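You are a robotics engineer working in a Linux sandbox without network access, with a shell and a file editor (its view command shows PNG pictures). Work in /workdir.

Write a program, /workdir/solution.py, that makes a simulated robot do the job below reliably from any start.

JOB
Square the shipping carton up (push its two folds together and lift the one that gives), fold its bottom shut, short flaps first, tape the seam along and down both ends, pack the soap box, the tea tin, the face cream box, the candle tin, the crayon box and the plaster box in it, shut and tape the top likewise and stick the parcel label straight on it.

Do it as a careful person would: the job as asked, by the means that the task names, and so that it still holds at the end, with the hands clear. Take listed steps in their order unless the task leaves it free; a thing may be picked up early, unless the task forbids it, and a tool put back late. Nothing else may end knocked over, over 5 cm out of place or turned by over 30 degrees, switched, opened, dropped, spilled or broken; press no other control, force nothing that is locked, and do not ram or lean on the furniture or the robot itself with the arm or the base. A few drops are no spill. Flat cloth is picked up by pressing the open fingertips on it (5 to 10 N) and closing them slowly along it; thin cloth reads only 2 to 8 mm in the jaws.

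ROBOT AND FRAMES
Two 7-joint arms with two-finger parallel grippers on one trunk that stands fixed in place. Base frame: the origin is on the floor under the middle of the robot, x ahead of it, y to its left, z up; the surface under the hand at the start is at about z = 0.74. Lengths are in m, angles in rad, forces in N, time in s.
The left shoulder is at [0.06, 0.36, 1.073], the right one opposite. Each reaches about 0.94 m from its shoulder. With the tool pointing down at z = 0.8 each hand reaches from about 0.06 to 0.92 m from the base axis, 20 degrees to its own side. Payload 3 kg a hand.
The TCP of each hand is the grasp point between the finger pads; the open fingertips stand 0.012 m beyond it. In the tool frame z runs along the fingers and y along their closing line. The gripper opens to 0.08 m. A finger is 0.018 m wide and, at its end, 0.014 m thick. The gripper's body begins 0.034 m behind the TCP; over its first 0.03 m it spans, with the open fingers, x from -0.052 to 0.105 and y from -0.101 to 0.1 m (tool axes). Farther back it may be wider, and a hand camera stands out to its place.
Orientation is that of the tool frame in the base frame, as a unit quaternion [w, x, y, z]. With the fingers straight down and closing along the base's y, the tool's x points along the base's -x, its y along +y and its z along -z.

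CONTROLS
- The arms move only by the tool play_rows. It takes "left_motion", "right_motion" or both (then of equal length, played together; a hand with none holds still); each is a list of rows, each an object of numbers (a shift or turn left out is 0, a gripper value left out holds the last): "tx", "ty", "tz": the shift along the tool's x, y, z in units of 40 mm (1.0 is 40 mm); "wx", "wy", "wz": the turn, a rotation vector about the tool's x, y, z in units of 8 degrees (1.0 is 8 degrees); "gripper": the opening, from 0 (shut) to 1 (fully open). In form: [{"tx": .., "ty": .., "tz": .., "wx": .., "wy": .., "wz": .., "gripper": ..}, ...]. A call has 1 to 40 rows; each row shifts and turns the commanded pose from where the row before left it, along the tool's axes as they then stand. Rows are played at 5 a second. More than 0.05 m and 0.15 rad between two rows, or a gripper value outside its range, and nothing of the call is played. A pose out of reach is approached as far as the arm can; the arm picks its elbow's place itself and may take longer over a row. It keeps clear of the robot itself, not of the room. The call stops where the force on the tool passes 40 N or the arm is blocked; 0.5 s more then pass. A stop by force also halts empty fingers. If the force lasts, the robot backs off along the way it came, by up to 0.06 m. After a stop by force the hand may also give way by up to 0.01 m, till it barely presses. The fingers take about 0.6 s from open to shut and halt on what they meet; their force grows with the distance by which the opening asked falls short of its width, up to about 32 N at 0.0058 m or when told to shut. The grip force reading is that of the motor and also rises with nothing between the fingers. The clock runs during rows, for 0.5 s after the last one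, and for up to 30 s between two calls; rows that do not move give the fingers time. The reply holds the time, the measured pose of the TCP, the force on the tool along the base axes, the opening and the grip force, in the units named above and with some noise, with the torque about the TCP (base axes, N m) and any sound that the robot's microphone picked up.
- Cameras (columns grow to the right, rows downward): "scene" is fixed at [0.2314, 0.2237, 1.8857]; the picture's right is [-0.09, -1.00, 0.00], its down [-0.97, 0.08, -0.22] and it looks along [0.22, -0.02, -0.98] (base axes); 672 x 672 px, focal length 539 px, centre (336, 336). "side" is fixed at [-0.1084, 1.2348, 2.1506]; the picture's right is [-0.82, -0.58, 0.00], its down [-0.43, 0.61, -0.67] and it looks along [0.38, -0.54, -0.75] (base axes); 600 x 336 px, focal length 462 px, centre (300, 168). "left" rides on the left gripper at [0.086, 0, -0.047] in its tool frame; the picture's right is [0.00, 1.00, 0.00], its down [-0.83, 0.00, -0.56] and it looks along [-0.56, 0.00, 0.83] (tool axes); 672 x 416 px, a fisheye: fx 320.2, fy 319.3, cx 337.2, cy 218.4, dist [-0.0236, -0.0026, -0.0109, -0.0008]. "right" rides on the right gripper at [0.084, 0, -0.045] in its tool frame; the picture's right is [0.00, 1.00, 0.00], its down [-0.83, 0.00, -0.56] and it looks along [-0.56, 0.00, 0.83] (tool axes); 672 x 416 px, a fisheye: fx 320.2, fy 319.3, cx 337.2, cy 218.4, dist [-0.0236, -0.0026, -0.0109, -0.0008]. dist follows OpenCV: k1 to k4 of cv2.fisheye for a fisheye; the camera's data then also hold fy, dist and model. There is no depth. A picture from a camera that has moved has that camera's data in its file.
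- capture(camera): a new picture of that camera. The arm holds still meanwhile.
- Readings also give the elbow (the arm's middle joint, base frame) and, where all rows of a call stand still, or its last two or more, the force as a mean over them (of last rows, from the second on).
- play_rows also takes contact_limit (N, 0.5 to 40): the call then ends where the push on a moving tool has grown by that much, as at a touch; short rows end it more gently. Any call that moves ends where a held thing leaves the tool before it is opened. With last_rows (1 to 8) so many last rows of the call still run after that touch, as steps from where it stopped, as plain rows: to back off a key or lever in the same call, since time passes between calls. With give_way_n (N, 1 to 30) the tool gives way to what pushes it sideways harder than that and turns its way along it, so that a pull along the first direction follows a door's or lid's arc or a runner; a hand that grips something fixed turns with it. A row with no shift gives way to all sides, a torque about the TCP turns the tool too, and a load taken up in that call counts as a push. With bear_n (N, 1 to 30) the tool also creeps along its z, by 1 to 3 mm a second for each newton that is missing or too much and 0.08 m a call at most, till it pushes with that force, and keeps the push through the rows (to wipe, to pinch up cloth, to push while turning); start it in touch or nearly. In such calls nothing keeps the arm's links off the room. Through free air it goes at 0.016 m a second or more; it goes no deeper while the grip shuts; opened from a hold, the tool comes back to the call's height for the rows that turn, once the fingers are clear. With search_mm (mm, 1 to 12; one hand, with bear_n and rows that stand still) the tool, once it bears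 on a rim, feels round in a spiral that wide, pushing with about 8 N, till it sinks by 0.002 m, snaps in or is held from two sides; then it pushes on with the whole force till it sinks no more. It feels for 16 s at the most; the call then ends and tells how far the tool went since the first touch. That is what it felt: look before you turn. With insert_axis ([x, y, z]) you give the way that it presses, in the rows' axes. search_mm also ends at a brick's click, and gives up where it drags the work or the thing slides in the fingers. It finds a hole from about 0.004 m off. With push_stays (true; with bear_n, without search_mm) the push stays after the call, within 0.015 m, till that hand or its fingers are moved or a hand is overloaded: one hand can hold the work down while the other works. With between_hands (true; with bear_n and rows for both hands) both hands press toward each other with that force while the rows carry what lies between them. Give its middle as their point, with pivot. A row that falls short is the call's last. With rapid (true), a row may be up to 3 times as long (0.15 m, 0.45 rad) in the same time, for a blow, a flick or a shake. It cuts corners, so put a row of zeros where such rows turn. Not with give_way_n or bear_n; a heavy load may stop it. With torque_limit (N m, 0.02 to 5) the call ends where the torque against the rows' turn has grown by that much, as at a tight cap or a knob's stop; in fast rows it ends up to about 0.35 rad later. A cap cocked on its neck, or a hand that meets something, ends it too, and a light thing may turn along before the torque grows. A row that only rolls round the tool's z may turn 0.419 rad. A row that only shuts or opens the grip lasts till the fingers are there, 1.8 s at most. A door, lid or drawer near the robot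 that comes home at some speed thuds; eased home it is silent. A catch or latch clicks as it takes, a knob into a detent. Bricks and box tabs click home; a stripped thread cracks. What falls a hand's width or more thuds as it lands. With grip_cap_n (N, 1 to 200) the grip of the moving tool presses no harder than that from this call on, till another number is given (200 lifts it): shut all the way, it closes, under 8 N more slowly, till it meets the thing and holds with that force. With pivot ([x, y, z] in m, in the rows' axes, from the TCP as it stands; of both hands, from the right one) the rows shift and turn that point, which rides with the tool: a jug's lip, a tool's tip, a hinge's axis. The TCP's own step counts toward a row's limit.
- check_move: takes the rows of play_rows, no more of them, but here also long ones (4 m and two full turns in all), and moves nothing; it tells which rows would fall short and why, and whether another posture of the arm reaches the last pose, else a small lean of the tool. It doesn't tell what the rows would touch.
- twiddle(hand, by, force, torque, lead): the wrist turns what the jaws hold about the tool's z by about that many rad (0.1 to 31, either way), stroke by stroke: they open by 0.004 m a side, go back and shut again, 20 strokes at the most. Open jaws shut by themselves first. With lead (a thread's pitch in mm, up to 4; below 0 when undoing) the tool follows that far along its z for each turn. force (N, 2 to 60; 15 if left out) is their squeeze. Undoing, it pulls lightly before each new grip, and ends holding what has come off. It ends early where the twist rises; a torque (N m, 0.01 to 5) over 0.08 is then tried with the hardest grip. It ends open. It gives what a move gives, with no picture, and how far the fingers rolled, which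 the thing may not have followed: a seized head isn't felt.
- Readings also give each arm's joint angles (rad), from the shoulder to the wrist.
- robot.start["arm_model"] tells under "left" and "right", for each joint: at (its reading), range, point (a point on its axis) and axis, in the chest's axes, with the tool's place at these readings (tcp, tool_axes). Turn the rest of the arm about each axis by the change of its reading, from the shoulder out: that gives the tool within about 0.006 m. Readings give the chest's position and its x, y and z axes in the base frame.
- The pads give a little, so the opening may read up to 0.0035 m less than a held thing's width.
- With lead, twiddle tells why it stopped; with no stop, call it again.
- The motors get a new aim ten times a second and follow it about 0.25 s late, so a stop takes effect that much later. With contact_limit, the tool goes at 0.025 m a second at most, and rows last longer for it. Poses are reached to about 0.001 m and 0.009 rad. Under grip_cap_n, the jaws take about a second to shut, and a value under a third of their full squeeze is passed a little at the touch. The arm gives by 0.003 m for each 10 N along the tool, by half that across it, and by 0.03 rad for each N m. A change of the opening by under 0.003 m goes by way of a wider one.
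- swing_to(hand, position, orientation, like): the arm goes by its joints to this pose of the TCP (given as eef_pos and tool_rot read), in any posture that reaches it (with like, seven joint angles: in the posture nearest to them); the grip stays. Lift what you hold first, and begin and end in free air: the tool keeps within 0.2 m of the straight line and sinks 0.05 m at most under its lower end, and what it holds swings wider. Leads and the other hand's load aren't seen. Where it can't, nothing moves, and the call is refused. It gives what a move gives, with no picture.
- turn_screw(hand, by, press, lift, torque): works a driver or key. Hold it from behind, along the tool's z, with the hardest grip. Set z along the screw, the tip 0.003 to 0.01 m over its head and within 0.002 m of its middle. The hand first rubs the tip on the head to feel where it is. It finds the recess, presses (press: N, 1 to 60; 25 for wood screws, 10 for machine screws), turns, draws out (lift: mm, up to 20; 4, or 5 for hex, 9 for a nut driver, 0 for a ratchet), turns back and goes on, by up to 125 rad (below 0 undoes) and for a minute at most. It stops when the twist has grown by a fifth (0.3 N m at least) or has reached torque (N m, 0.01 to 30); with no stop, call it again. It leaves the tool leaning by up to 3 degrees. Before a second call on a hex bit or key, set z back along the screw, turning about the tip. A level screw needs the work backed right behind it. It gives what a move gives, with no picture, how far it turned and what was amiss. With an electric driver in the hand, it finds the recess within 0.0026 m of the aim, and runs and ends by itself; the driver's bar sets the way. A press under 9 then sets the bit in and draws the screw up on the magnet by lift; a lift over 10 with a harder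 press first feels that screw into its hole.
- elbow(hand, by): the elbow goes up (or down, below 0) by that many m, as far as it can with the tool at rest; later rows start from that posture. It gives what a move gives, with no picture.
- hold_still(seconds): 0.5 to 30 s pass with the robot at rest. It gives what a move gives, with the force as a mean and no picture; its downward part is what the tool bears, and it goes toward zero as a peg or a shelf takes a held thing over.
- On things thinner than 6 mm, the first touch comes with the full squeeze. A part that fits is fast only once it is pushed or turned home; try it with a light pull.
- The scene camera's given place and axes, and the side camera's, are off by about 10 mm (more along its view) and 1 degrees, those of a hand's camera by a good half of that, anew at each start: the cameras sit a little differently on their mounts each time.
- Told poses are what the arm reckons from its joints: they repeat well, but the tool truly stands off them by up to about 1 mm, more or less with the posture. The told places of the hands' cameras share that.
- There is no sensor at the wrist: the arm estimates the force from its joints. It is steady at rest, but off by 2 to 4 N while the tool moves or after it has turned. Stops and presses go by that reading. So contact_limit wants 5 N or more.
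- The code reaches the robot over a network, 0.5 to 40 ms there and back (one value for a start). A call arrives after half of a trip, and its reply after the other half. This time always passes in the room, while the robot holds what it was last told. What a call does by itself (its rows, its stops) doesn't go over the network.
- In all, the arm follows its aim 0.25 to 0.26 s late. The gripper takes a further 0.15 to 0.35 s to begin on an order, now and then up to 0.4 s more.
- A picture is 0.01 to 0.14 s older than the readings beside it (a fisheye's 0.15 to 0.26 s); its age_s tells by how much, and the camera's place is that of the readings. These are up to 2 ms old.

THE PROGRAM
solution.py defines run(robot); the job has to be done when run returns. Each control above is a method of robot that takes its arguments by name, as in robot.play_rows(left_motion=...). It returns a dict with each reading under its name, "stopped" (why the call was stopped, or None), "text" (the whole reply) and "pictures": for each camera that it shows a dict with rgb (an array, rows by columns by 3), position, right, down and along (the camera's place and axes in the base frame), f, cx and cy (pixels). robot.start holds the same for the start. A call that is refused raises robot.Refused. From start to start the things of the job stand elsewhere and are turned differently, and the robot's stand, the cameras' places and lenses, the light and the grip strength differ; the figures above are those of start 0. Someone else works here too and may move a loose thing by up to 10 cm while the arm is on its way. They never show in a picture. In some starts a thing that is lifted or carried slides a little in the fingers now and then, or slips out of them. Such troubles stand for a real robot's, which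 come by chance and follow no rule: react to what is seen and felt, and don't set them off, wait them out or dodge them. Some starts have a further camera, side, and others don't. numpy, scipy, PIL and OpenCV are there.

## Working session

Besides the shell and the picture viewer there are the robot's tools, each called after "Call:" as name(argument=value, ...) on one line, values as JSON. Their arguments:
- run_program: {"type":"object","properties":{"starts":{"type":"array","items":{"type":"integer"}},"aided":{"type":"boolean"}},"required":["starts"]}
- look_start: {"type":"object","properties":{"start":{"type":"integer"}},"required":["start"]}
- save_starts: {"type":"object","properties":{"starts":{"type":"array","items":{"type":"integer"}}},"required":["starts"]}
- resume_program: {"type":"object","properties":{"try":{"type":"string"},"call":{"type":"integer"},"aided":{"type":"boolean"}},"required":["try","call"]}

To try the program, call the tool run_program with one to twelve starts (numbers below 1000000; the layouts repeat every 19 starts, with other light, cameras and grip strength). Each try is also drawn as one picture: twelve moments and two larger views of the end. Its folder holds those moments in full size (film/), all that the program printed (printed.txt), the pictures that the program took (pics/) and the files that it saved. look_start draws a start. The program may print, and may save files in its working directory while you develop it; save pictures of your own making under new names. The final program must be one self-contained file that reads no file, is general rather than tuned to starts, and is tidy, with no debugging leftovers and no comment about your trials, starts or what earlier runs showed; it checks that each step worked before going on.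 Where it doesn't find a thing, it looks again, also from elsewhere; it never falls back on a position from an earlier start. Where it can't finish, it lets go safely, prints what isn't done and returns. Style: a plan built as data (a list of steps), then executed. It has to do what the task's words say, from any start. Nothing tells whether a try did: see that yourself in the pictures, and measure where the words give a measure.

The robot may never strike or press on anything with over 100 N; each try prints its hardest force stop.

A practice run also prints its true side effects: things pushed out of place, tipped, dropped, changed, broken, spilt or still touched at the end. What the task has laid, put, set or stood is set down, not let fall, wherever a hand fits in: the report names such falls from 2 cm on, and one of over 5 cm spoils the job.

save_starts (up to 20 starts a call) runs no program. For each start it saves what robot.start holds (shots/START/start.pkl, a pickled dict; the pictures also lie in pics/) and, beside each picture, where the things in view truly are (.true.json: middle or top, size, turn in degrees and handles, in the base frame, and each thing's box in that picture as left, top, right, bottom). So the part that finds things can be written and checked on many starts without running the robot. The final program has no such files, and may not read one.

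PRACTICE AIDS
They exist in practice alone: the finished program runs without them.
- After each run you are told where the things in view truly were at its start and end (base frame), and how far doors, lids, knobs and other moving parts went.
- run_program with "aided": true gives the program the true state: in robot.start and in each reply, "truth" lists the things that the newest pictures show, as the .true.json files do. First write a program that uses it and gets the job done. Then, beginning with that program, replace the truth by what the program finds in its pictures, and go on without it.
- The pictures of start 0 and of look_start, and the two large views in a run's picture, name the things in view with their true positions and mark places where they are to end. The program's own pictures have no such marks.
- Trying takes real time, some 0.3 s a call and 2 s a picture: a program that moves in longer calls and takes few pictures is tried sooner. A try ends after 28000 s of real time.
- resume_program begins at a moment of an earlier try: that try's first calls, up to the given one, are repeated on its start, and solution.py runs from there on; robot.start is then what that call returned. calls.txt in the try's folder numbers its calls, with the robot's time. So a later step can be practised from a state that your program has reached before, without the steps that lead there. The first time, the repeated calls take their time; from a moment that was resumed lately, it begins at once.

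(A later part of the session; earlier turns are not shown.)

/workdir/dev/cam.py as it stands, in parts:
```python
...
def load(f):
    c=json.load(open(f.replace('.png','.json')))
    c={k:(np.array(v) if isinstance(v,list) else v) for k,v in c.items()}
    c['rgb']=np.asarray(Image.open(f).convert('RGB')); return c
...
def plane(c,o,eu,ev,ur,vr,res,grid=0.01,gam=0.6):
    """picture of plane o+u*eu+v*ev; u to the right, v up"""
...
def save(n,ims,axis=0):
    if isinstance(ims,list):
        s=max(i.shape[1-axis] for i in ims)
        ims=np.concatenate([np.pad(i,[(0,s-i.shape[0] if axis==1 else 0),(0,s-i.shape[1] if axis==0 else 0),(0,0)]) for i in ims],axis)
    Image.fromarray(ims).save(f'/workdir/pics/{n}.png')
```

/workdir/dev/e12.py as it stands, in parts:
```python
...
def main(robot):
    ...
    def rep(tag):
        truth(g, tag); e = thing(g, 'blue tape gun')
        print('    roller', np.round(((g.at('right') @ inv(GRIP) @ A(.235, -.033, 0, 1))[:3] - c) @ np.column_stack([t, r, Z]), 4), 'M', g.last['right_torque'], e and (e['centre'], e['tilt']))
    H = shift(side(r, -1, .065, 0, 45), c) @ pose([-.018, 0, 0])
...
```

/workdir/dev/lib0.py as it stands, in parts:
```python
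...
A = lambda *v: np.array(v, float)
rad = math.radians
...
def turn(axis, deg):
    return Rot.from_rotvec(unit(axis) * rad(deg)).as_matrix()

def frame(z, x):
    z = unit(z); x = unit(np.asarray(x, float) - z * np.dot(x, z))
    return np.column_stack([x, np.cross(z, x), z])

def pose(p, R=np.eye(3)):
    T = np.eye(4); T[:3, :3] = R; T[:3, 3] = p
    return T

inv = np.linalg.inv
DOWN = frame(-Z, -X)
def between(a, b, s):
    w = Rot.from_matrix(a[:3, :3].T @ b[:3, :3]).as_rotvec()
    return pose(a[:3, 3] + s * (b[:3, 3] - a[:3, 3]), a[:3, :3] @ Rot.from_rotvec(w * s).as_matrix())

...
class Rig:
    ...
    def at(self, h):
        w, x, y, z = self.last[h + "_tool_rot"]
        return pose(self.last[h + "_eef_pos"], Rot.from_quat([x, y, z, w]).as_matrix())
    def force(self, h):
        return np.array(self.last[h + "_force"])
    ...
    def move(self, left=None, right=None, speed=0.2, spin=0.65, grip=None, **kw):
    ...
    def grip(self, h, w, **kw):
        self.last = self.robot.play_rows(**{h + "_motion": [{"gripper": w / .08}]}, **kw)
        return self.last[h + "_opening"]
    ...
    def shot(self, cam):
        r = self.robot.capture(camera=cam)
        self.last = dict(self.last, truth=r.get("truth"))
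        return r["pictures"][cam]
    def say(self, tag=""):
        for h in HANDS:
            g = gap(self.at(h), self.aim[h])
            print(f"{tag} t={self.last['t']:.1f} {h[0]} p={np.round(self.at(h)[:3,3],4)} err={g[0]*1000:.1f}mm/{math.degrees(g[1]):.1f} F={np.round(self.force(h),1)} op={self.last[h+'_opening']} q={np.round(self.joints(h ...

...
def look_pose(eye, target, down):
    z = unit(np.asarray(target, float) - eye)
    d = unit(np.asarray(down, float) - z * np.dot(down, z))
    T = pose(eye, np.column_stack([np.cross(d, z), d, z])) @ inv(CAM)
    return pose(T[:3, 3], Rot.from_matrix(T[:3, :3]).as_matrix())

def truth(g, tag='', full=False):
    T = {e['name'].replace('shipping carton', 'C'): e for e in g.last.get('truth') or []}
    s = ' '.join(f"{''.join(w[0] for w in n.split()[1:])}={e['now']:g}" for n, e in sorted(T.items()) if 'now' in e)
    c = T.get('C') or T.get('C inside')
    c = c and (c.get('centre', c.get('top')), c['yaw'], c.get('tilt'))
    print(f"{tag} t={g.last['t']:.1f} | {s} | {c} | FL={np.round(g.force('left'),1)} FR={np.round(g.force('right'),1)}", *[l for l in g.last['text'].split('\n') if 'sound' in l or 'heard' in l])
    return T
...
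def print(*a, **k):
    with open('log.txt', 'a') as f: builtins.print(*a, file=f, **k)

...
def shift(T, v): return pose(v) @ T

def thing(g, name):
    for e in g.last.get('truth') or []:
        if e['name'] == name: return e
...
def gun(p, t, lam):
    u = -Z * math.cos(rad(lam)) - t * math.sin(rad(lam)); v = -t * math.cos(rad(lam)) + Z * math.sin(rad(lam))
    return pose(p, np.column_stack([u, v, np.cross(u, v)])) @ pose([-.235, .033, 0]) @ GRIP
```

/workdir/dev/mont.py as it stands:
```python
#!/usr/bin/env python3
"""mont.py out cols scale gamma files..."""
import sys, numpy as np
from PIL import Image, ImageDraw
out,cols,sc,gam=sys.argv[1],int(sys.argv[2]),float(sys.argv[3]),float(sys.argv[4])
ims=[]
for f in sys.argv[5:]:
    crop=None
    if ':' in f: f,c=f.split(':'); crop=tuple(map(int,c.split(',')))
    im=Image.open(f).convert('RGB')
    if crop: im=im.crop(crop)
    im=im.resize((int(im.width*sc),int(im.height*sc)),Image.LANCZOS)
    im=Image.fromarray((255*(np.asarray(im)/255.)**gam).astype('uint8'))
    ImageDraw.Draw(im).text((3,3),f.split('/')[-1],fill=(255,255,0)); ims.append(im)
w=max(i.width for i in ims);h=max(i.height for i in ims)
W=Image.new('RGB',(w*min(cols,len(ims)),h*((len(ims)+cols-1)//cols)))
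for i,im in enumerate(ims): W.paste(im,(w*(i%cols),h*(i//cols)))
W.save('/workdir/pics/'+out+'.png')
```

View /workdir/pics/a.png

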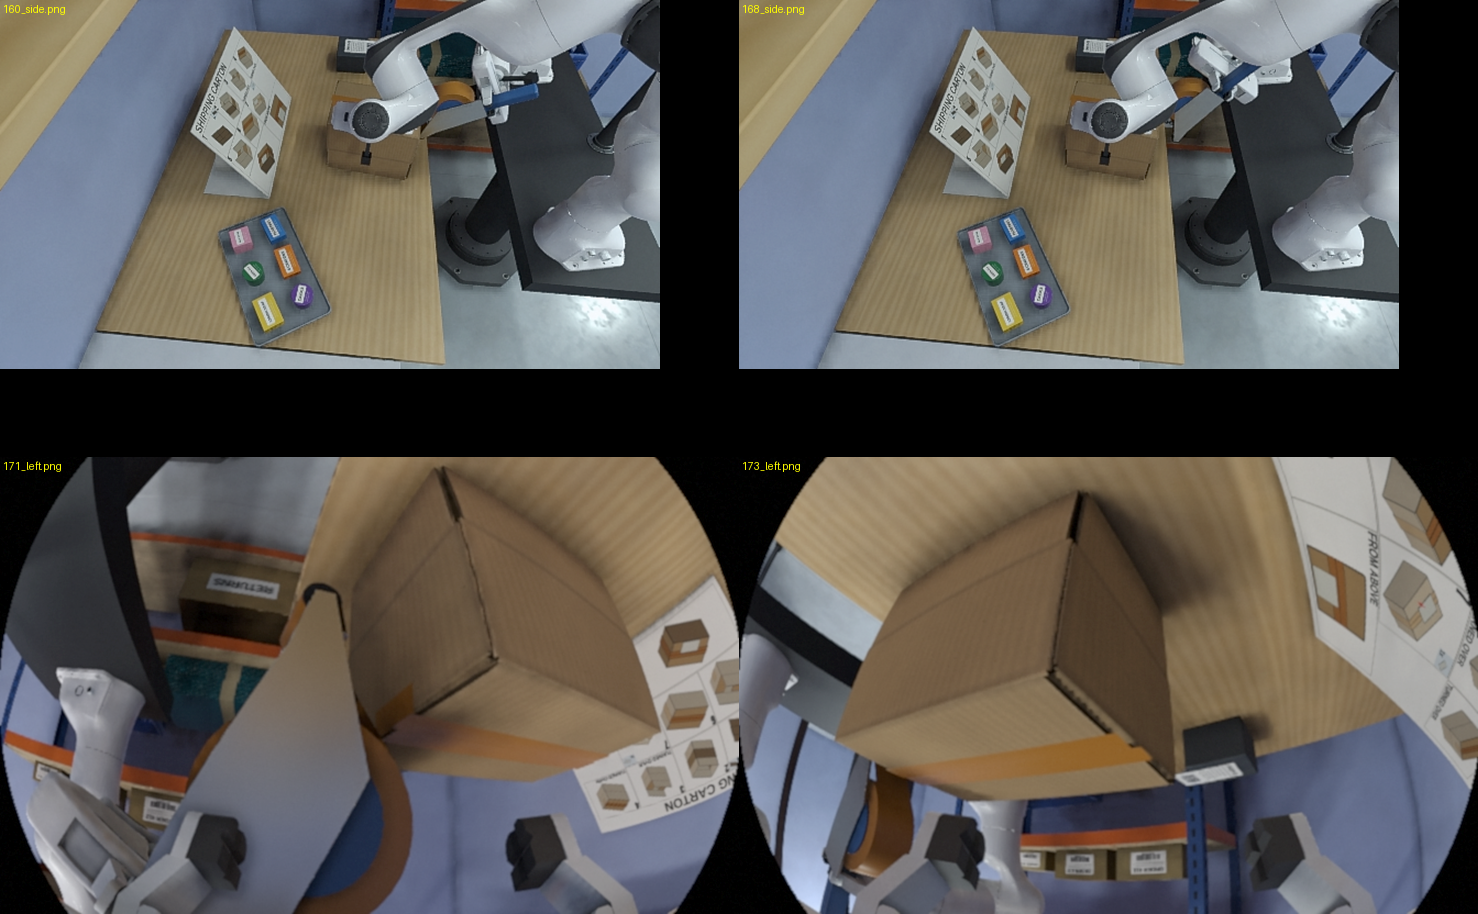

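```bash
cd /workdir
cat > dev/e13.py <<'E'
GRIP = pose([.045, 0, -.016], turn(Y, -3) @ DOWN)
def main(robot):
    g = Rig(robot); truth(g, 'start')
    g.aim['left'] = pose([.522, .12, .935], DOWN)
    g.aim['right'] = pose([.771, .136, 1.067], frame(Y, Z))
    c = A(.582, .106, .929); t = turn(Z, 173) @ X
    def P(s, h, lam=0): return gun(c + t * s + Z * h, t, lam)
    def rep(tag):
        print(tag, np.round(((g.at('right') @ inv(GRIP) @ A(.235, -.033, 0, 1))[:3] - c) @ np.column_stack([t, np.cross(Z, t), Z]), 4), 'F', g.force('right'), 'M', g.last['right_torque'], [l for l in g.last['text'].split('\n') if 'heard' in l])
        return 'rip' in g.last['text'].split('heard')[-1] and 'heard' in g.last['text']
    for lam, s in ((-20, -.130), (-35, -.130), (-35, -.127), (-50, -.130), (-50, -.128)):
        g.move(right=P(-.15, -.065, lam)); rep('near')
        g.move(right=P(s, -.065, lam), speed=.04); rep(f'wall {lam} {s}')
        g.move(right=P(s, -.012, lam), speed=.06)
        if rep('up'): break
        g.move(right=P(-.15, -.012, lam))
    print({k: v for k, v in g.last.items() if k not in ('truth', 'pictures')})
    g.shot('side')
E
cat dev/lib0.py dev/e13.py > solution.py
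```

```text
(no output)
```

Call:
resume_program(try="019_start13", call=101, aided=true)

```text
start 13: the program ran to its end; ended at 170 s after 8 calls; force stops 0; side effects: parcel back bottom is still touched; parcel front bottom is still touched; tape gun is still touched; picture: runs/023_start13/film.png
truly, at the start (base frame, m): shipping carton middle [0.583, 0.21, 0.742], turned -90.0 degrees; soap box middle [0.805, 0.63, 0.758], turned -57.0 degrees; shipping carton inside top [0.538, 0.21, 0.828], turned -90.0 degrees; tea tin middle [0.855, 0.544, 0.765], turned -40.0 degrees; face cream box middle [0.905, 0.457, 0.765], turned -64.0 degrees; candle tin middle [0.731, 0.587, 0.761], turned -95.0 degrees; crayon box middle [0.781, 0.5, 0.754], turned -62.0 degrees; plaster box middle [0.831, 0.414, 0.757], turned -56.0 degrees; parcel label middle [0.632, -0.33, 0.815], turned -90.0 degrees; shipping carton back top flap middle [0.677, 0.04, 0.752], turned to 0.0 degrees (shut 90.0, open 0.0); shipping carton back wall middle [0.583, 0.04, 0.752], turned to 178.0 degrees (shut 90.0, open 0.0); shipping carton left bottom flap middle [0.493, 0.245, 0.749], turned to 0.0 degrees (shut 90.0, open 0.0); blue tape gun middle [0.598, -0.175, 0.769], turned 0.0 degrees; shipping carton left wall middle [0.583, 0.245, 0.749], turned to 2.0 degrees (shut 90.0, open 0.0); shipping carton back bottom flap middle [0.489, 0.04, 0.752], turned to 0.0 degrees (shut 90.0, open 0.0); shipping carton front bottom flap middle [0.489, 0.21, 0.742], turned to 0.0 degrees (shut 90.0, open 0.0)
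truly, at the end (base frame, m): shipping carton middle [0.59, 0.192, 0.876], turned 173.0 degrees; soap box middle [0.805, 0.63, 0.758], turned -57.0 degrees; shipping carton inside top [0.579, 0.106, 0.921], turned 173.0 degrees; tea tin middle [0.855, 0.544, 0.765], turned -40.0 degrees; face cream box middle [0.905, 0.457, 0.765], turned -64.0 degrees; candle tin middle [0.731, 0.587, 0.761], turned -95.0 degrees; crayon box middle [0.781, 0.5, 0.754], turned -62.0 degrees; plaster box middle [0.831, 0.414, 0.757], turned -56.0 degrees; parcel label middle [0.632, -0.33, 0.815], turned -90.0 degrees; shipping carton right bottom flap middle [0.504, 0.117, 0.923], turned to 90.0 degrees (shut 90.0, open 0.0); shipping carton front bottom flap middle [0.584, 0.15, 0.927], turned to 90.3 degrees (shut 90.0, open 0.0); blue tape gun middle [0.805, 0.077, 1.057], turned 175.0 degrees; shipping carton back bottom flap middle [0.579, 0.062, 0.927], turned to 90.3 degrees (shut 90.0, open 0.0); shipping carton right wall middle [0.461, 0.121, 0.876], turned to 91.9 degrees (shut 90.0, open 0.0); shipping carton back wall middle [0.574, 0.019, 0.876], turned to 88.1 degrees (shut 90.0, open 0.0); shipping carton left bottom flap middle [0.66, 0.095, 0.923], turned to 90.0 degrees (shut 90.0, open 0.0)
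truly, parts that move: shipping carton back top flap turns from 90 (shut) to 0 (open) degrees: 0 at the start, 0 to 0 on the way, 0 at the end; shipping carton back wall turns from 90 (shut) to 0 (open) degrees: 178 at the start, 88.1 to 178 on the way, 88.1 at the end; shipping carton left bottom flap turns from 90 (shut) to 0 (open) degrees: 0 at the start, 0 to 90 on the way, 90 at the end; shipping carton left wall turns from 90 (shut) to 0 (open) degrees: 2 at the start, 2 to 2 on the way, 2 at the end; shipping carton back bottom flap turns from 90 (shut) to 0 (open) degrees: 0 at the start, 0 to 90.3 on the way, 90.3 at the end; shipping carton front bottom flap turns from 90 (shut) to 0 (open) degrees: 0 at the start, 0 to 90.3 on the way, 90.3 at the end; shipping carton right bottom flap turns from 90 (shut) to 0 (open) degrees: 90 at the start, 90 to 90 on the way, 90 at the end; shipping carton right wall turns from 90 (shut) to 0 (open) degrees: 91.9 at the start, 91.9 to 91.9 on the way, 91.9 at the end
```

```bash
cd /workdir && dev/last 1500; d=$(ls -d runs/* | tail -1); python3 dev/mont.py a 2 2.5 0.8 $(ls $d/pics/*.png | tail -1):180,0,440,200 runs/022_start13/pics/173_left.png:220,130,480,330
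```

```text
01:31:13
/workdir/runs/023_start13
start t=162.1 | bbf=90.3 bw=88.1 fbf=90.3 lbf=90 rbf=90 rw=91.9 | ([0.59, 0.192, 0.876], 173.0, 90) | FL=[-0.2 -1.2 15.1] FR=[-0.2  2.9 -8.1]
near [-0.1522 -0.0011 -0.0647] F [ 0.6  2.3 -9.4] M [-0.08, -0.36, 0.09] []
wall -20 -0.13 [-0.1356  0.0003 -0.0653] F [ 4.2  2.6 -8.2] M [0.04, -0.53, 0.36] []
up [-0.1348  0.0001 -0.0126] F [ 2.8  2.7 -9.7] M [0.05, -0.48, 0.0] []
near [-0.1502 -0.0005 -0.0261] F [ 0.   2.6 -9.7] M [0.18, -0.15, 0.18] []
wall -35 -0.13 [-0.1349  0.0005 -0.0328] F [ 4.2  3.1 -8.8] M [0.06, -0.8, 0.28] ['heard: rip']
up [-0.1203  0.0002  0.0204] F [ 0.4  3.5 -9.3] M [0.11, -0.01, 0.0] ['heard: rip']
{'stopped': None, 'text': "t: 170.3\nleft_eef_pos: [0.5227, 0.1198, 0.9404]\nleft_tool_rot: [0.002, 0.001, 1.0, 0.0]\nleft_force: [-2.7, -0.4, 12.5]\nleft_torque: [0.12, -0.15, 0.01]\nleft_opening: 0.059\nleft_gripper_force: 0.0\nleft_joint angles: [0.569, 0.106, -0.091, 2.307, 0.012, 0.726, 0.469]\nleft_elbow: [0.1612, 0.304, 1.378]\nright_eef_pos: [0.8111, 0.0928, 1.1088]\nright_tool_rot: [-0.561, 0.627, 0.359, 0.404]\nright_force: [0.4, 3.5, -9.3]\nright_torque: [0.11, -0.01, 0.0]\nright_opening: 0.0218\nright_gripper_force: 27.1\nright_joint angles: [0.415, 0.956, -0.075, 0.934, 1.74, 1.124, 1.665]\nright_elbow: [0.3419, -0.2419, 1.1881]\nright joints allow a turn about the tool's z of: [0.349, -5.236]\nchest position: [-0.0004, 0.0, 1.073]\nchest axes: [[1.0, 0.0, 0.0001], [0.0, 1.0, 0.0001], [-0.0001, -0.0001, 1.0]]\nheard: rip\nstops so far: 2, the hardest at 43 N", 't': 170.3, 'left_eef_pos': [0.5227, 0.1198, 0.9404], 'left_tool_rot': [0.002, 0.001, 1.0, 0.0], 'left_force': [-2.7, -0.4, 12.5], 'left_torque': [0.12, -0.15, 0.01], 'left_opening': 0.059, 'left_gripper_force': 0.0, 'left_joint angles':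 [0.569, 0.106, -0.091, 2.307, 0.012, 0.726, 0.469], 'left_elbow': [0.1612, 0.304, 1.378], 'right_eef_pos': [0.8111, 0.0928, 1.1088], 'right_tool_rot': [-0.561, 0.627, 0.359, 0.404], 'right_force': [0.4, 3.5, -9.3], 'right_torque': [0.11, -0.01, 0.0], 'right_opening': 0.0218, 'right_gripper_force': 27.1, 'right_joint angles': [0.415, 0.956, -0.075, 0.934, 1.74, 1.124, 1.665]
```

View /workdir/pics/a.png

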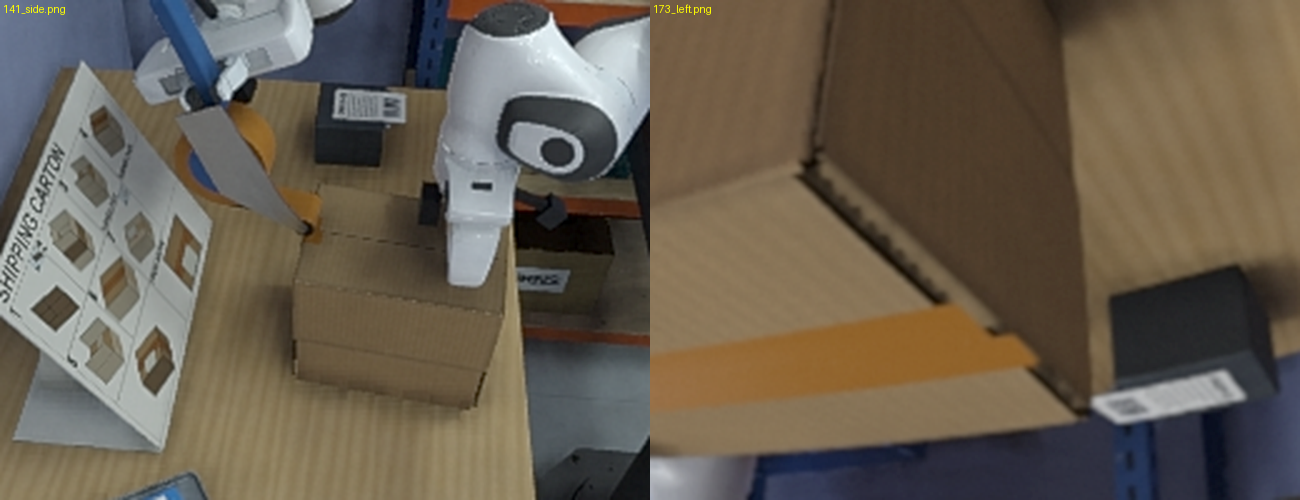

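```bash
cd /workdir
cat > dev/e14.py <<'E'
def main(robot):
    g = Rig(robot)
    L = A(.632, -.33, .815); d = X
    def rep(tag): print(tag, g.last['t'], g.force('right'), g.force('left'), g.last['right_opening'], thing(g, 'parcel label'), [l for l in g.last['text'].split('\n') if 'heard' in l])
    g.move(left=look_pose(A(.70, .14, 1.0), A(.9, .1, .86), Z), right=pose([.5, -.33, 1.0], DOWN)); g.shot('left')
    def H(p, rho=38): return pose(p, frame(d * math.cos(rad(rho)) - Z * math.sin(rad(rho)), np.cross(d, Z)))
    P = H(L - d * .050)
    g.move(right=[shift(P, -d * .04 + Z * .05), shift(P, -d * .03 + Z * .003)], left=look_pose(L + A(-.05, .25, .15), L + A(-.03, 0, .02), Z), grip={'right': .036}); g.say()
    g.move(right=shift(P, Z * .003 - d * .004), speed=.05); rep('at'); g.shot('left'); g.shot('right')
    g.grip('right', 0); rep('shut'); g.shot('left')
    for k in (.02, .05, .11):
        g.move(right=shift(P, -d * k + Z * (.003 + k * .15)), speed=.06); rep(f'pull {k}')
    g.shot('left'); g.shot('right')
    # on to the flat carton
    B = A(.489, .04, .7535); d = Y
    g.move(left=look_pose(B + A(.2, .15, .12), B + A(0, -.03, .02), Z), right=H(B - d * .05 + Z * .15)); rep('over'); g.shot('left')
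    g.move(right=H(B - d * .05 + Z * .04, 50), speed=.08); rep('low'); g.shot('left')
E
cat dev/lib0.py dev/e14.py > solution.py
```

```text
(no output)
```

Call:
run_program(starts=[13], aided=true)

```text
start 13: the program ran to its end; ended at 7 s after 4 calls; force stops 0; side effects: none; picture: runs/024_start13/film.png
truly, at the start (base frame, m): shipping carton middle [0.583, 0.21, 0.742], turned -90.0 degrees; soap box middle [0.805, 0.63, 0.758], turned -57.0 degrees; shipping carton inside top [0.538, 0.21, 0.828], turned -90.0 degrees; tea tin middle [0.855, 0.544, 0.765], turned -40.0 degrees; face cream box middle [0.905, 0.457, 0.765], turned -64.0 degrees; candle tin middle [0.731, 0.587, 0.761], turned -95.0 degrees; crayon box middle [0.781, 0.5, 0.754], turned -62.0 degrees; plaster box middle [0.831, 0.414, 0.757], turned -56.0 degrees; parcel label middle [0.632, -0.33, 0.815], turned -90.0 degrees; shipping carton back top flap middle [0.677, 0.04, 0.752], turned to 0.0 degrees (shut 90.0, open 0.0); shipping carton back wall middle [0.583, 0.04, 0.752], turned to 178.0 degrees (shut 90.0, open 0.0); shipping carton left bottom flap middle [0.493, 0.245, 0.749], turned to 0.0 degrees (shut 90.0, open 0.0); blue tape gun middle [0.598, -0.175, 0.769], turned 0.0 degrees; shipping carton left wall middle [0.583, 0.245, 0.749], turned to 2.0 degrees (shut 90.0, open 0.0); shipping carton back bottom flap middle [0.489, 0.04, 0.752], turned to 0.0 degrees (shut 90.0, open 0.0); shipping carton front bottom flap middle [0.489, 0.21, 0.742], turned to 0.0 degrees (shut 90.0, open 0.0)
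truly, at the end (base frame, m): soap box middle [0.805, 0.63, 0.758], turned -57.0 degrees; shipping carton inside top [0.538, 0.21, 0.828], turned -90.0 degrees; tea tin middle [0.855, 0.544, 0.765], turned -40.0 degrees; face cream box middle [0.905, 0.457, 0.765], turned -64.0 degrees; candle tin middle [0.731, 0.587, 0.761], turned -95.0 degrees; crayon box middle [0.781, 0.5, 0.754], turned -62.0 degrees; plaster box middle [0.831, 0.414, 0.757], turned -56.0 degrees; parcel label middle [0.632, -0.33, 0.815], turned -90.0 degrees; label feeder middle [0.658, -0.33, 0.777], turned -90.0 degrees; blue tape gun middle [0.598, -0.175, 0.769], turned 0.0 degrees; shipping carton right wall middle [0.583, 0.005, 0.745], turned to 2.0 degrees (shut 90.0, open 0.0); shipping carton right bottom flap middle [0.493, 0.005, 0.745], turned to -0.0 degrees (shut 90.0, open 0.0); shipping carton back wall middle [0.583, 0.04, 0.752], turned to 178.0 degrees (shut 90.0, open 0.0); shipping carton back top flap middle [0.677, 0.04, 0.752], turned to 0.0 degrees (shut 90.0, open 0.0); shipping carton back bottom flap middle [0.489, 0.04, 0.752], turned to 0.0 degrees (shut 90.0, open 0.0)
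truly, parts that move: shipping carton back top flap turns from 90 (shut) to 0 (open) degrees: 0 at the start, 0 to 0 on the way, 0 at the end; shipping carton back wall turns from 90 (shut) to 0 (open) degrees: 178 at the start, 178 to 178 on the way, 178 at the end; shipping carton left bottom flap turns from 90 (shut) to 0 (open) degrees: 0 at the start, 0 to 0 on the way, 0 at the end; shipping carton left wall turns from 90 (shut) to 0 (open) degrees: 2 at the start, 2 to 2 on the way, 2 at the end; shipping carton back bottom flap turns from 90 (shut) to 0 (open) degrees: 0 at the start, 0 to 0 on the way, 0 at the end; shipping carton front bottom flap turns from 90 (shut) to 0 (open) degrees: 0 at the start, 0 to 0 on the way, 0 at the end; shipping carton front top flap turns from 90 (shut) to 0 (open) degrees: 0 at the start, 0 to 0 on the way, 0 at the end; shipping carton left top flap turns from 90 (shut) to 0 (open) degrees: 0 at the start, 0 to 0 on the way, 0 at the end
```

```bash
cd /workdir && dev/last 300; d=$(ls -d runs/* | tail -1); python3 dev/mont.py a 3 0.9 0.8 $(ls $d/pics/*.png | tail -n +5)
```

```text
01:32:59
/workdir/runs/024_start13
STOP stopped in row 15 (right hand): the arm was blocked (forearm on something outside); the commanded pose is now the measured one
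 t=7.2 l p=[ 0.5902 -0.1743  0.9643] err=0.0mm/0.0 F=[ 0.3 -2.2 -1.4] op=0.0801 q=[ 0.1   0.76  0.78  1.64 -0.27  0.57 -0.64]
 t=7.2 r p=[ 0.5404 -0.3287  0.864 ] err=0.0mm/0.0 F=[ 1.7 -2.4  2.7] op=0.0364 q=[-0.98  0.3   0.98  2.55 -2.84  0.5   1.1 ]
 t=7.2 | bbf=0 btf=0 bw=178 | ([0.538, 0.21, 0.828], -90.0, None) | FL=[ 0.3 -2.2 -1.4] FR=[ 1.7 -2.4  2.7]
```

View /workdir/pics/a.png

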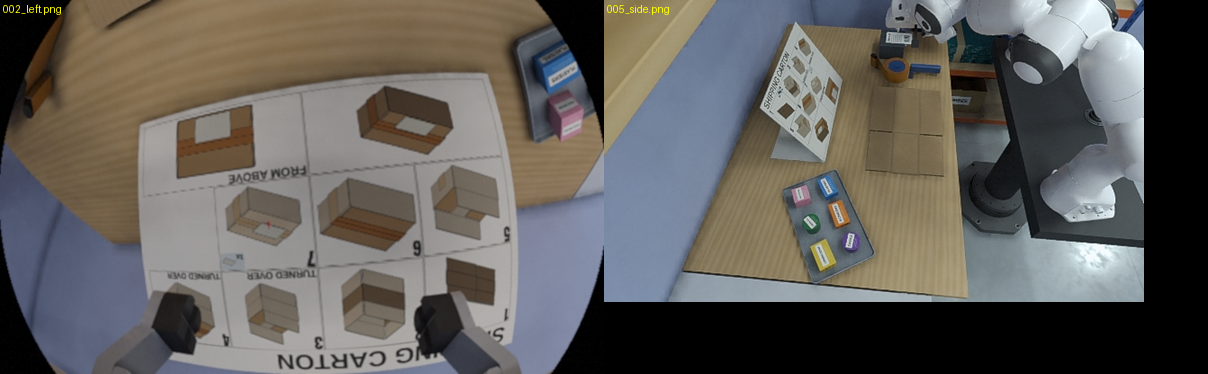

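```bash
cd /workdir && cat > dev/kin.py <<'E'
"""offline Panda model (standard DH) in the readings' joint convention"""
import numpy as np, math
from scipy.spatial.transform import Rotation as Rot
LO=np.array([-2.86234,-1.72788,-2.86234,.10472,-2.86234,-.57596,-3.64774]);HI=np.array([2.86234,1.72788,2.86234,3.03687,2.86234,3.12414,2.07694])
DH=[(0,0,0),(0,0,-1),(0,.316,1),(.0825,0,1),(-.0825,.384,-1),(0,0,1),(.088,0,1)]
SG={'right':np.array([1,1,1,-1,1,-1,1.]),'left':np.array([-1,1,-1,-1,-1,-1,-1.])}
def frames(h,q):
    m=1 if h=='right' else -1
    s=SG[h]*q+np.array([0,0,0,0,0,math.pi,m*math.pi/4])
    T=np.eye(4);T[:3,3]=[.06,-.36*m,1.073];out=[]
    for (a,d,al),t in zip(DH,s):
        c,sn=math.cos(t),math.sin(t);ca=1-abs(al)
        T=T@np.array([[c,-sn,0,a],[sn*ca,c*ca,-al,-al*d],[sn*al,c*al,ca,ca*d],[0,0,0,1]]);out.append(T)
    t=math.pi-m*math.pi/4;c,sn=math.cos(t),math.sin(t)
    out.append(T@np.array([[c,-sn,0,0],[sn,c,0,0],[0,0,1,.207],[0,0,0,1]]))
    return np.array(out)
def jac(h,F):
    z=F[:7,:3,2]*SG[h][:,None];return np.vstack([np.cross(z,F[7,:3,3]-F[:7,:3,3]).T,z.T])
def err(T,G):
    R=G[:3,:3]@T[:3,:3].T;w=np.array([R[2,1]-R[1,2],R[0,2]-R[2,0],R[1,0]-R[0,1]])/2
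    s=np.linalg.norm(w);a=math.atan2(s,(np.trace(R)-1)/2)
    return np.r_[G[:3,3]-T[:3,3],w*(a/s if s>1e-9 else 1)]
def ik(h,q,G,it=30,pull=None,k=0.):
    q=np.array(q,float)
    for i in range(it):
        F=frames(h,q);e=err(F[7],G)
        if np.abs(e).max()<1e-4 and (pull is None or i>=it//2):break
        J=jac(h,F);w=np.ones(7)
        for _ in range(3):
            Jw=J*w;Ji=(w[:,None]*Jw.T)@np.linalg.inv(Jw@Jw.T+1e-4*np.eye(6));d=Ji@e
            if pull is not None and i<it//2:
                n=w*k*(pull(q) if callable(pull) else pull-q);d=d+n-Ji@(J@n)
            bad=((q+d>HI)|(q+d<LO))&(w>0)
            if not bad.any():break
            w[bad]=0
        d*=min(1,.3/(np.abs(d).max()+1e-9));q=np.clip(q+d,LO,HI)
    e=err(frames(h,q)[7],G)
    return q,np.linalg.norm(e[:3])+.2*np.linalg.norm(e[3:])
def line(a,b,r,n=None):
    a,b=np.array(a,float),np.array(b,float);n=n or int(np.linalg.norm(a-b)/r*1.5)+2
    return [np.r_[a+(b-a)*s,r] for s in np.linspace(0,1,n)]
LINKS=[line((0,0,-.3),(0,0,-.05),.07),line((0,0,-.07),(0,0,.07),.06)+line((0,-.07,.03),(0,-.16,0),.06),line((0,0,-.14),(0,0,-.07),.06)+line((.03,.03,-.04),(.08,.05,0),.056),line((0,0,-.06),(0,0,.06),.056)+line((-.04,.04,.03),(-.0825,.1,0),.056),
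 line((0,0,-.28),(0,0,-.21),.056)+line((0,.06,-.17),(0,.085,-.05),.032)+line((0,.04,0),(0,.08,0),.05),line((0,0,-.01),(0,0,.015),.048)+line((.088,.04,0),(.088,-.015,0),.045),line((0,0,.03),(0,0,.075),.043)+line((.03,.03,.082),(.05,.05,.082),.024)]
LINKS=[np.array(l) for l in LINKS]
def spheres(h,q):
    F=frames(h,q)
    return np.vstack([np.c_[l[:,:3]@F[i,:3,:3].T+F[i,:3,3],l[:,3],np.full(len(l),i+1)] for i,l in enumerate(LINKS)])
def pose(p,R=np.eye(3)):
    T=np.eye(4);T[:3,:3]=R;T[:3,3]=p;return T
def box(name,lo,hi,T=np.eye(4)):
    lo,hi=np.array(lo,float),np.array(hi,float);return (name,T@pose((lo+hi)/2),np.abs(hi-lo)/2)
def ry(d):return Rot.from_euler('y',d,degrees=True).as_matrix()
def hand(T,op):
    B=[box('body',(-.02,-.101,-.034),(.02,.101,-.06)),box('body',(-.026,-.101,-.048),(.026,.101,-.07)),box('body',(-.031,-.101,-.06),(.031,.101,-.103)),box('block',(-.052,-.016,-.045),(-.02,.016,-.085)),
       box('cam',(-.012,)*3,(.012,)*3,pose((.089,0,-.057),ry(-34))),box('stalk',(-.032,-.004,-.004),(.032,.004,.004),pose((.052,0,-.082),ry(-25)))]
    for s in (-1,1):
        B+=[box('tip',(-.009,s*op/2,-.008),(.009,s*(op/2+.014),.012)),box('finger',(-.01,s*(op/2+.01),-.016),(.01,s*(op/2+.02),-.008)),box('finger',(-.0105,s*(op/2+.008),-.034),(.0105,s*(op/2+.026),-.016))]
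    return [(n,T@M,s) for n,M,s in B]
_P={}
def pts(b,step=.005):
    k=tuple(np.round(b[2],4))
    if k not in _P:
        ax=[np.linspace(-s,s,int(2*s/step)+2) for s in b[2]];G=np.stack(np.meshgrid(*ax,indexing='ij'),-1).reshape(-1,3)
        _P[k]=G[(np.abs(np.abs(G)-b[2])<1e-9).sum(1)>=2]
    return _P[k]@b[1][:3,:3].T+b[1][:3,3]
def sdf(b,P):
    d=np.abs((P-b[1][:3,3])@b[1][:3,:3])-b[2];return np.linalg.norm(np.maximum(d,0),axis=-1)+np.minimum(d.max(-1),0)
def dist(As,Bs,far=.05):
    best=(far,'','')
    for a in As:
        for b in Bs:
            if max(sdf(b,a[1][:3,3])-np.linalg.norm(a[2]),sdf(a,b[1][:3,3])-np.linalg.norm(b[2]))>best[0]:continue
            d=min(sdf(b,pts(a)).min(),sdf(a,pts(b)).min())
            if d<best[0]:best=(round(float(d),4),a[0],b[0])
    return best
def sdist(S,Bs,far=.05):
    best=(far,'','')
    for b in Bs:
        d=sdf(b,S[:,:3])-S[:,3];i=d.argmin()
        if d[i]<best[0]:best=(round(float(d[i]),4),'link%d'%S[i,4],b[0])
    return best
def ss(S,U):
    d=np.linalg.norm(S[:,None,:3]-U[None,:,:3],axis=-1)-S[:,None,3]-U[None,:,3];i,j=np.unravel_index(d.argmin(),d.shape)
    return (round(float(d[i,j]),4),'link%d'%S[i,4],'link%d'%U[j,4])
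def gunboxes(T):
    return [box('handle',(-.06,-.011,-.017),(.06,.011,.017),T),box('roller',(.225,-.043,-.028),(.245,-.023,.028),T),box('nose',(.17,-.025,-.028),(.225,-.005,.024),T)]+[box('roll',(-.054,-.022,-.028),(.054,.022,.028),T@pose((.13,.026,0),Rot.from_euler('z',a,degrees=True).as_matrix())) for a in (0,45,90,135)]
E
cat > /tmp/t.py <<'E'
import sys; sys.path.insert(0,'/workdir/dev')
from lib0 import *; from builtins import print
import kin
print(kin.frames('left',np.array([-0.34662, -0.26093, 0.02339, 2.607, 0.00733, 0.79604, -0.32795]))[7].round(4))
print(kin.frames('right',np.array([0.44611, 0.43267, 0.08151, 1.45613, -0.03595, 1.25367, 0.53163]))[7].round(4))
D=[('right',[2.01,.94,-1.85,1.94,.89,1.57,-.02],[2.13,.63,-1.78,1.97,.62,1.37,-1.42]),('right',[2.13,.63,-1.78,1.97,.62,1.37,-1.42],[ 2.25,0.34,-2.,2.38,1.95,1.58,-0.62]),
('left',[-0.06,-0.07,-0.32,2.52,1.38,0.92,-3.3],[0.56,0.52,-0.92,2.46,1.83,1.27,-3.64]),('right',[2.05,1.04,-1.39,2.12,2.33,0.73,-2.55],[1.92,1.28,-1.16,2.01,2.7,0.75,-2.7]),
('right',[0.41,0.62,0.05,1.49,1.82,1.06,1.42],[0.66,0.09,0.35,2.52,2.69,1.03,-0.79]),('left',[0.68,0.22,-1.21,2.09,0.79,1.48,-2.42],[0.55,-0.09,-0.74,2.39,-0.08,0.83,-0.12]),('right',[0.74,0.33,-0.06,2.08,1.34,0.61,-0.42],[0.53,0.56,-0.16,2.28,0.28,0.32,0.13])]
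for h,a,b in D:
    a,b=A(*a),A(*b);Ta,Tb=kin.frames(h,a)[7],kin.frames(h,b)[7];q=a
    for s in np.linspace(0,1,30): q,e=kin.ik(h,q,between(Ta,Tb,s))
    print(h,(q-b).round(2),round(e,4))
E
python3 /tmp/t.py
```

```text
[[-1.     -0.0012 -0.0008  0.4564]
 [-0.0012  1.      0.0006  0.493 ]
 [ 0.0008  0.0006 -1.      0.9827]
 [ 0.      0.      0.      1.    ]]
[[-1.      0.0003  0.0005  0.6582]
 [ 0.0003  1.      0.0003 -0.0246]
 [-0.0005  0.0003 -1.      1.0773]
 [ 0.      0.      0.      1.    ]]
right [ 0.   -0.01  0.    0.   -0.01 -0.01  0.01] 0.0
right [ 0.01 -0.01 -0.01 -0.   -0.   -0.01 -0.  ] 0.0
left [-0.05 -0.03  0.05 -0.   -0.02 -0.03 -0.01] 0.0
right [-0. -0.  0.  0. -0. -0. -0.] 0.0001
right [ 0.08 -0.   -0.08  0.    0.    0.    0.01] 0.0
left [ 0.03 -0.   -0.03 -0.   -0.    0.    0.  ] 0.0
right [ 0.31  0.06 -0.26 -0.03  0.39  0.08 -0.27] 0.0
```

```bash
cd /workdir
cat > dev/lay.py <<'E'
import json,glob,numpy as np
def layout(s):
    T={}
    for f in sorted(glob.glob(f'/workdir/shots/{s}/pics/*.true.json')):
        j=json.load(open(f)); j=j if isinstance(j,list) else j['things']
        for e in j: T[e['name']]=e
    return T
if __name__=='__main__':
    names=set()
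    for s in range(19): names|=set(layout(s))
    print([n for n in names if 'shipping carton ' not in n])
E
python3 dev/lay.py; python3 - <<'E'
import sys; sys.path.insert(0,'/workdir/dev')
from lay import *
for s in range(19):
    T=layout(s);o=[]
    for n,e in sorted(T.items()):
        if any(k in n for k in ('tray','leaflet','feeder','gun','table','card','bench')) or n=='shipping carton': o.append(f"{n.split()[-1][:4]} {e['centre'][0]:.2f},{e['centre'][1]:.2f},{e['yaw']:.0f}")
    print(s,' | '.join(o))
E
```

```text
['picking tray', 'parcel label', 'face cream box', 'crayon box', 'plaster box', 'label feeder', 'candle tin', 'tea tin', 'soap box', 'shipping carton', 'blue tape gun', 'carton leaflet']
0 gun 0.47,-0.17,3
1 gun 0.46,-0.17,5 | leaf 0.80,0.22,-88 | tray 0.51,0.55,124 | cart 0.39,0.18,-75
2 tray 0.51,0.34,97 | cart 0.64,0.01,-85
3 cart 0.60,0.06,-82
4 cart 0.60,0.17,-97
5 gun 0.60,-0.12,0 | cart 0.58,0.26,-90
6 tray 0.55,0.50,38 | cart 0.48,0.16,-90
7 gun 0.54,-0.20,1 | cart 0.53,0.16,-74
8 leaf 0.86,0.07,-94 | tray 0.56,0.45,14 | cart 0.51,0.14,-85
9 cart 0.46,0.24,-77
10 cart 0.53,0.10,-68
11 gun 0.58,-0.10,-2 | feed 0.62,-0.28,-105 | cart 0.62,0.27,-90
12 gun 0.59,-0.20,-9 | cart 0.57,0.15,-93
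13 gun 0.60,-0.17,0 | cart 0.58,0.21,-90
14 gun 0.55,-0.12,0 | cart 0.53,0.26,-90
15 cart 0.52,0.14,-74
16 leaf 0.75,0.06,-80 | cart 0.38,0.13,-74
17 cart 0.58,0.10,-69
18 gun 0.44,-0.16,3 | cart 0.38,0.27,-3
```

```bash
cd /workdir && cat > /tmp/t.py <<'E'
import sys; sys.path.insert(0,'/workdir/dev')
from lib0 import *; from builtins import print
import kin
rng=np.random.default_rng(0)
def path(c,t):
    W=[(-.15,-.05,-38),(-.134,.0,-38),(-.1,.012,-25),(0,.012,-10),(.06,.012,20),(.12,.012,52),(.134,-.075,52),(.16,-.07,36)]
    return [gun(c+t*s+Z*h,t,l) for s,h,l in W]
seeds=[A(.5,.4,0,1.8,1.8,1,.5),A(0,.6,.8,1.8,1.2,1,.5),A(1,.5,-.6,1.8,2.2,1,.5),A(.5,.3,0,2,-1,-.2,-1),A(-.2,.9,1.2,2,.5,1,0),A(.8,.3,.3,2,-2.2,.8,-1),A(1.6,.9,-1,2,-1.5,.8,-1)]
def test(c,t):
    W=path(c,t);best=(-1,None)
    for sd in seeds:
        q0,e=kin.ik('right',sd,W[3],60)
        if e>1e-3: continue
        Q=[q0];ok=True
        for seq in ([3,2,1,0],[3,4,5,6,7]):
            q=q0
            for a,b in zip(seq,seq[1:]):
                for s in (.33,.66,1):
                    q,e=kin.ik('right',q,between(W[a],W[b],s),12)
                    if e>1e-3: ok=False;break
                    Q.append(q)
                if not ok:break
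            if not ok:break
        if not ok: continue
        Q=np.array(Q);m=min((Q-kin.LO).min(),(kin.HI-Q).min(),Q[:,3].min()-.6)
        cl=min(min(np.hypot(S[:,0]-.06,S[:,1]-.36).min()-.16,(S[:,2]-S[:,3]).min()-.80) for S in (kin.spheres('right',q)[10:] for q in Q[::3]))
        if cl<0: m=-.5
        if m>best[0]:best=(m,q0)
    return best
for cx in (.35,.46,.57):
    print('cx',cx,' psi=',[-90,-70,-50,-35,-20,0,20,45])
    for cy in (-.15,-.05,.05,.15):
        print(cy,[ '%5.2f'%min(test(A(cx,cy,z),turn(Z,180+p)@X)[0] for z in (.929,.844)) for p in (-90,-70,-50,-35,-20,0,20,45)],flush=True)
E
time python3 /tmp/t.py
```

```text
cx 0.35  psi= [-90, -70, -50, -35, -20, 0, 20, 45]
-0.15 ['-1.00', '-1.00', '-1.00', '-1.00', '-1.00', '-1.00', '-1.00', ' 0.15']
-0.05 ['-1.00', '-1.00', '-1.00', '-1.00', '-1.00', '-1.00', '-1.00', ' 0.05']
0.05 ['-0.50', '-1.00', '-1.00', '-1.00', '-1.00', '-1.00', ' 0.01', '-1.00']
0.15 ['-0.50', '-0.50', '-1.00', '-1.00', '-1.00', '-1.00', ' 0.15', '-1.00']
cx 0.46  psi= [-90, -70, -50, -35, -20, 0, 20, 45]
-0.15 ['-1.00', '-1.00', '-1.00', '-1.00', '-1.00', '-1.00', ' 0.00', '-1.00']
-0.05 ['-1.00', '-1.00', '-1.00', '-1.00', '-1.00', ' 0.01', '-1.00', '-1.00']
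0.05 [' 0.08', '-1.00', '-1.00', '-1.00', '-1.00', ' 0.14', '-1.00', '-1.00']
0.15 ['-1.00', '-1.00', '-1.00', '-1.00', '-1.00', ' 0.13', '-1.00', '-1.00']
cx 0.57  psi= [-90, -70, -50, -35, -20, 0, 20, 45]
-0.15 ['-1.00', '-1.00', '-1.00', '-1.00', ' 0.05', '-1.00', '-1.00', '-1.00']
-0.05 ['-1.00', '-1.00', '-1.00', '-1.00', ' 0.12', '-1.00', '-1.00', '-1.00']
0.05 [' 0.08', '-1.00', '-1.00', '-1.00', '-1.00', '-1.00', '-1.00', '-1.00']
0.15 ['-1.00', '-1.00', '-1.00', '-1.00', '-1.00', '-1.00', '-1.00', '-1.00']
real	0m9.637s
user	0m9.791s
sys	0m0.032s
```

```bash
cd /workdir && python3 - <<'E'
import sys; sys.path.insert(0,'/workdir/dev')
from cam import *
ims=[]
for s in range(19):
    c=load(f'/workdir/shots/{s}/pics/000_scene.png')
    im=plane(c,(0,0,.74),(0,-1,0),(1,0,0),(-.8,.7),(.1,1.1),.004,grid=0,gam=.8)
    for x in np.arange(.2,1.1,.1):
        for y in np.arange(-.6,.8,.1): cv2.drawMarker(im,(int((.8-y)/.004),int((1.1-x)/.004)),(255,0,0) if abs(y)>.01 and abs(x-.5)>.01 else (0,255,0),0,3)
    cv2.putText(im,str(s),(3,15),0,.6,(255,255,0),2);ims.append(im)
ims.append(ims[0]*0)
save('a',[np.concatenate(ims[i:i+4],1) for i in range(0,20,4)])
E
```

```text
(no output)
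```

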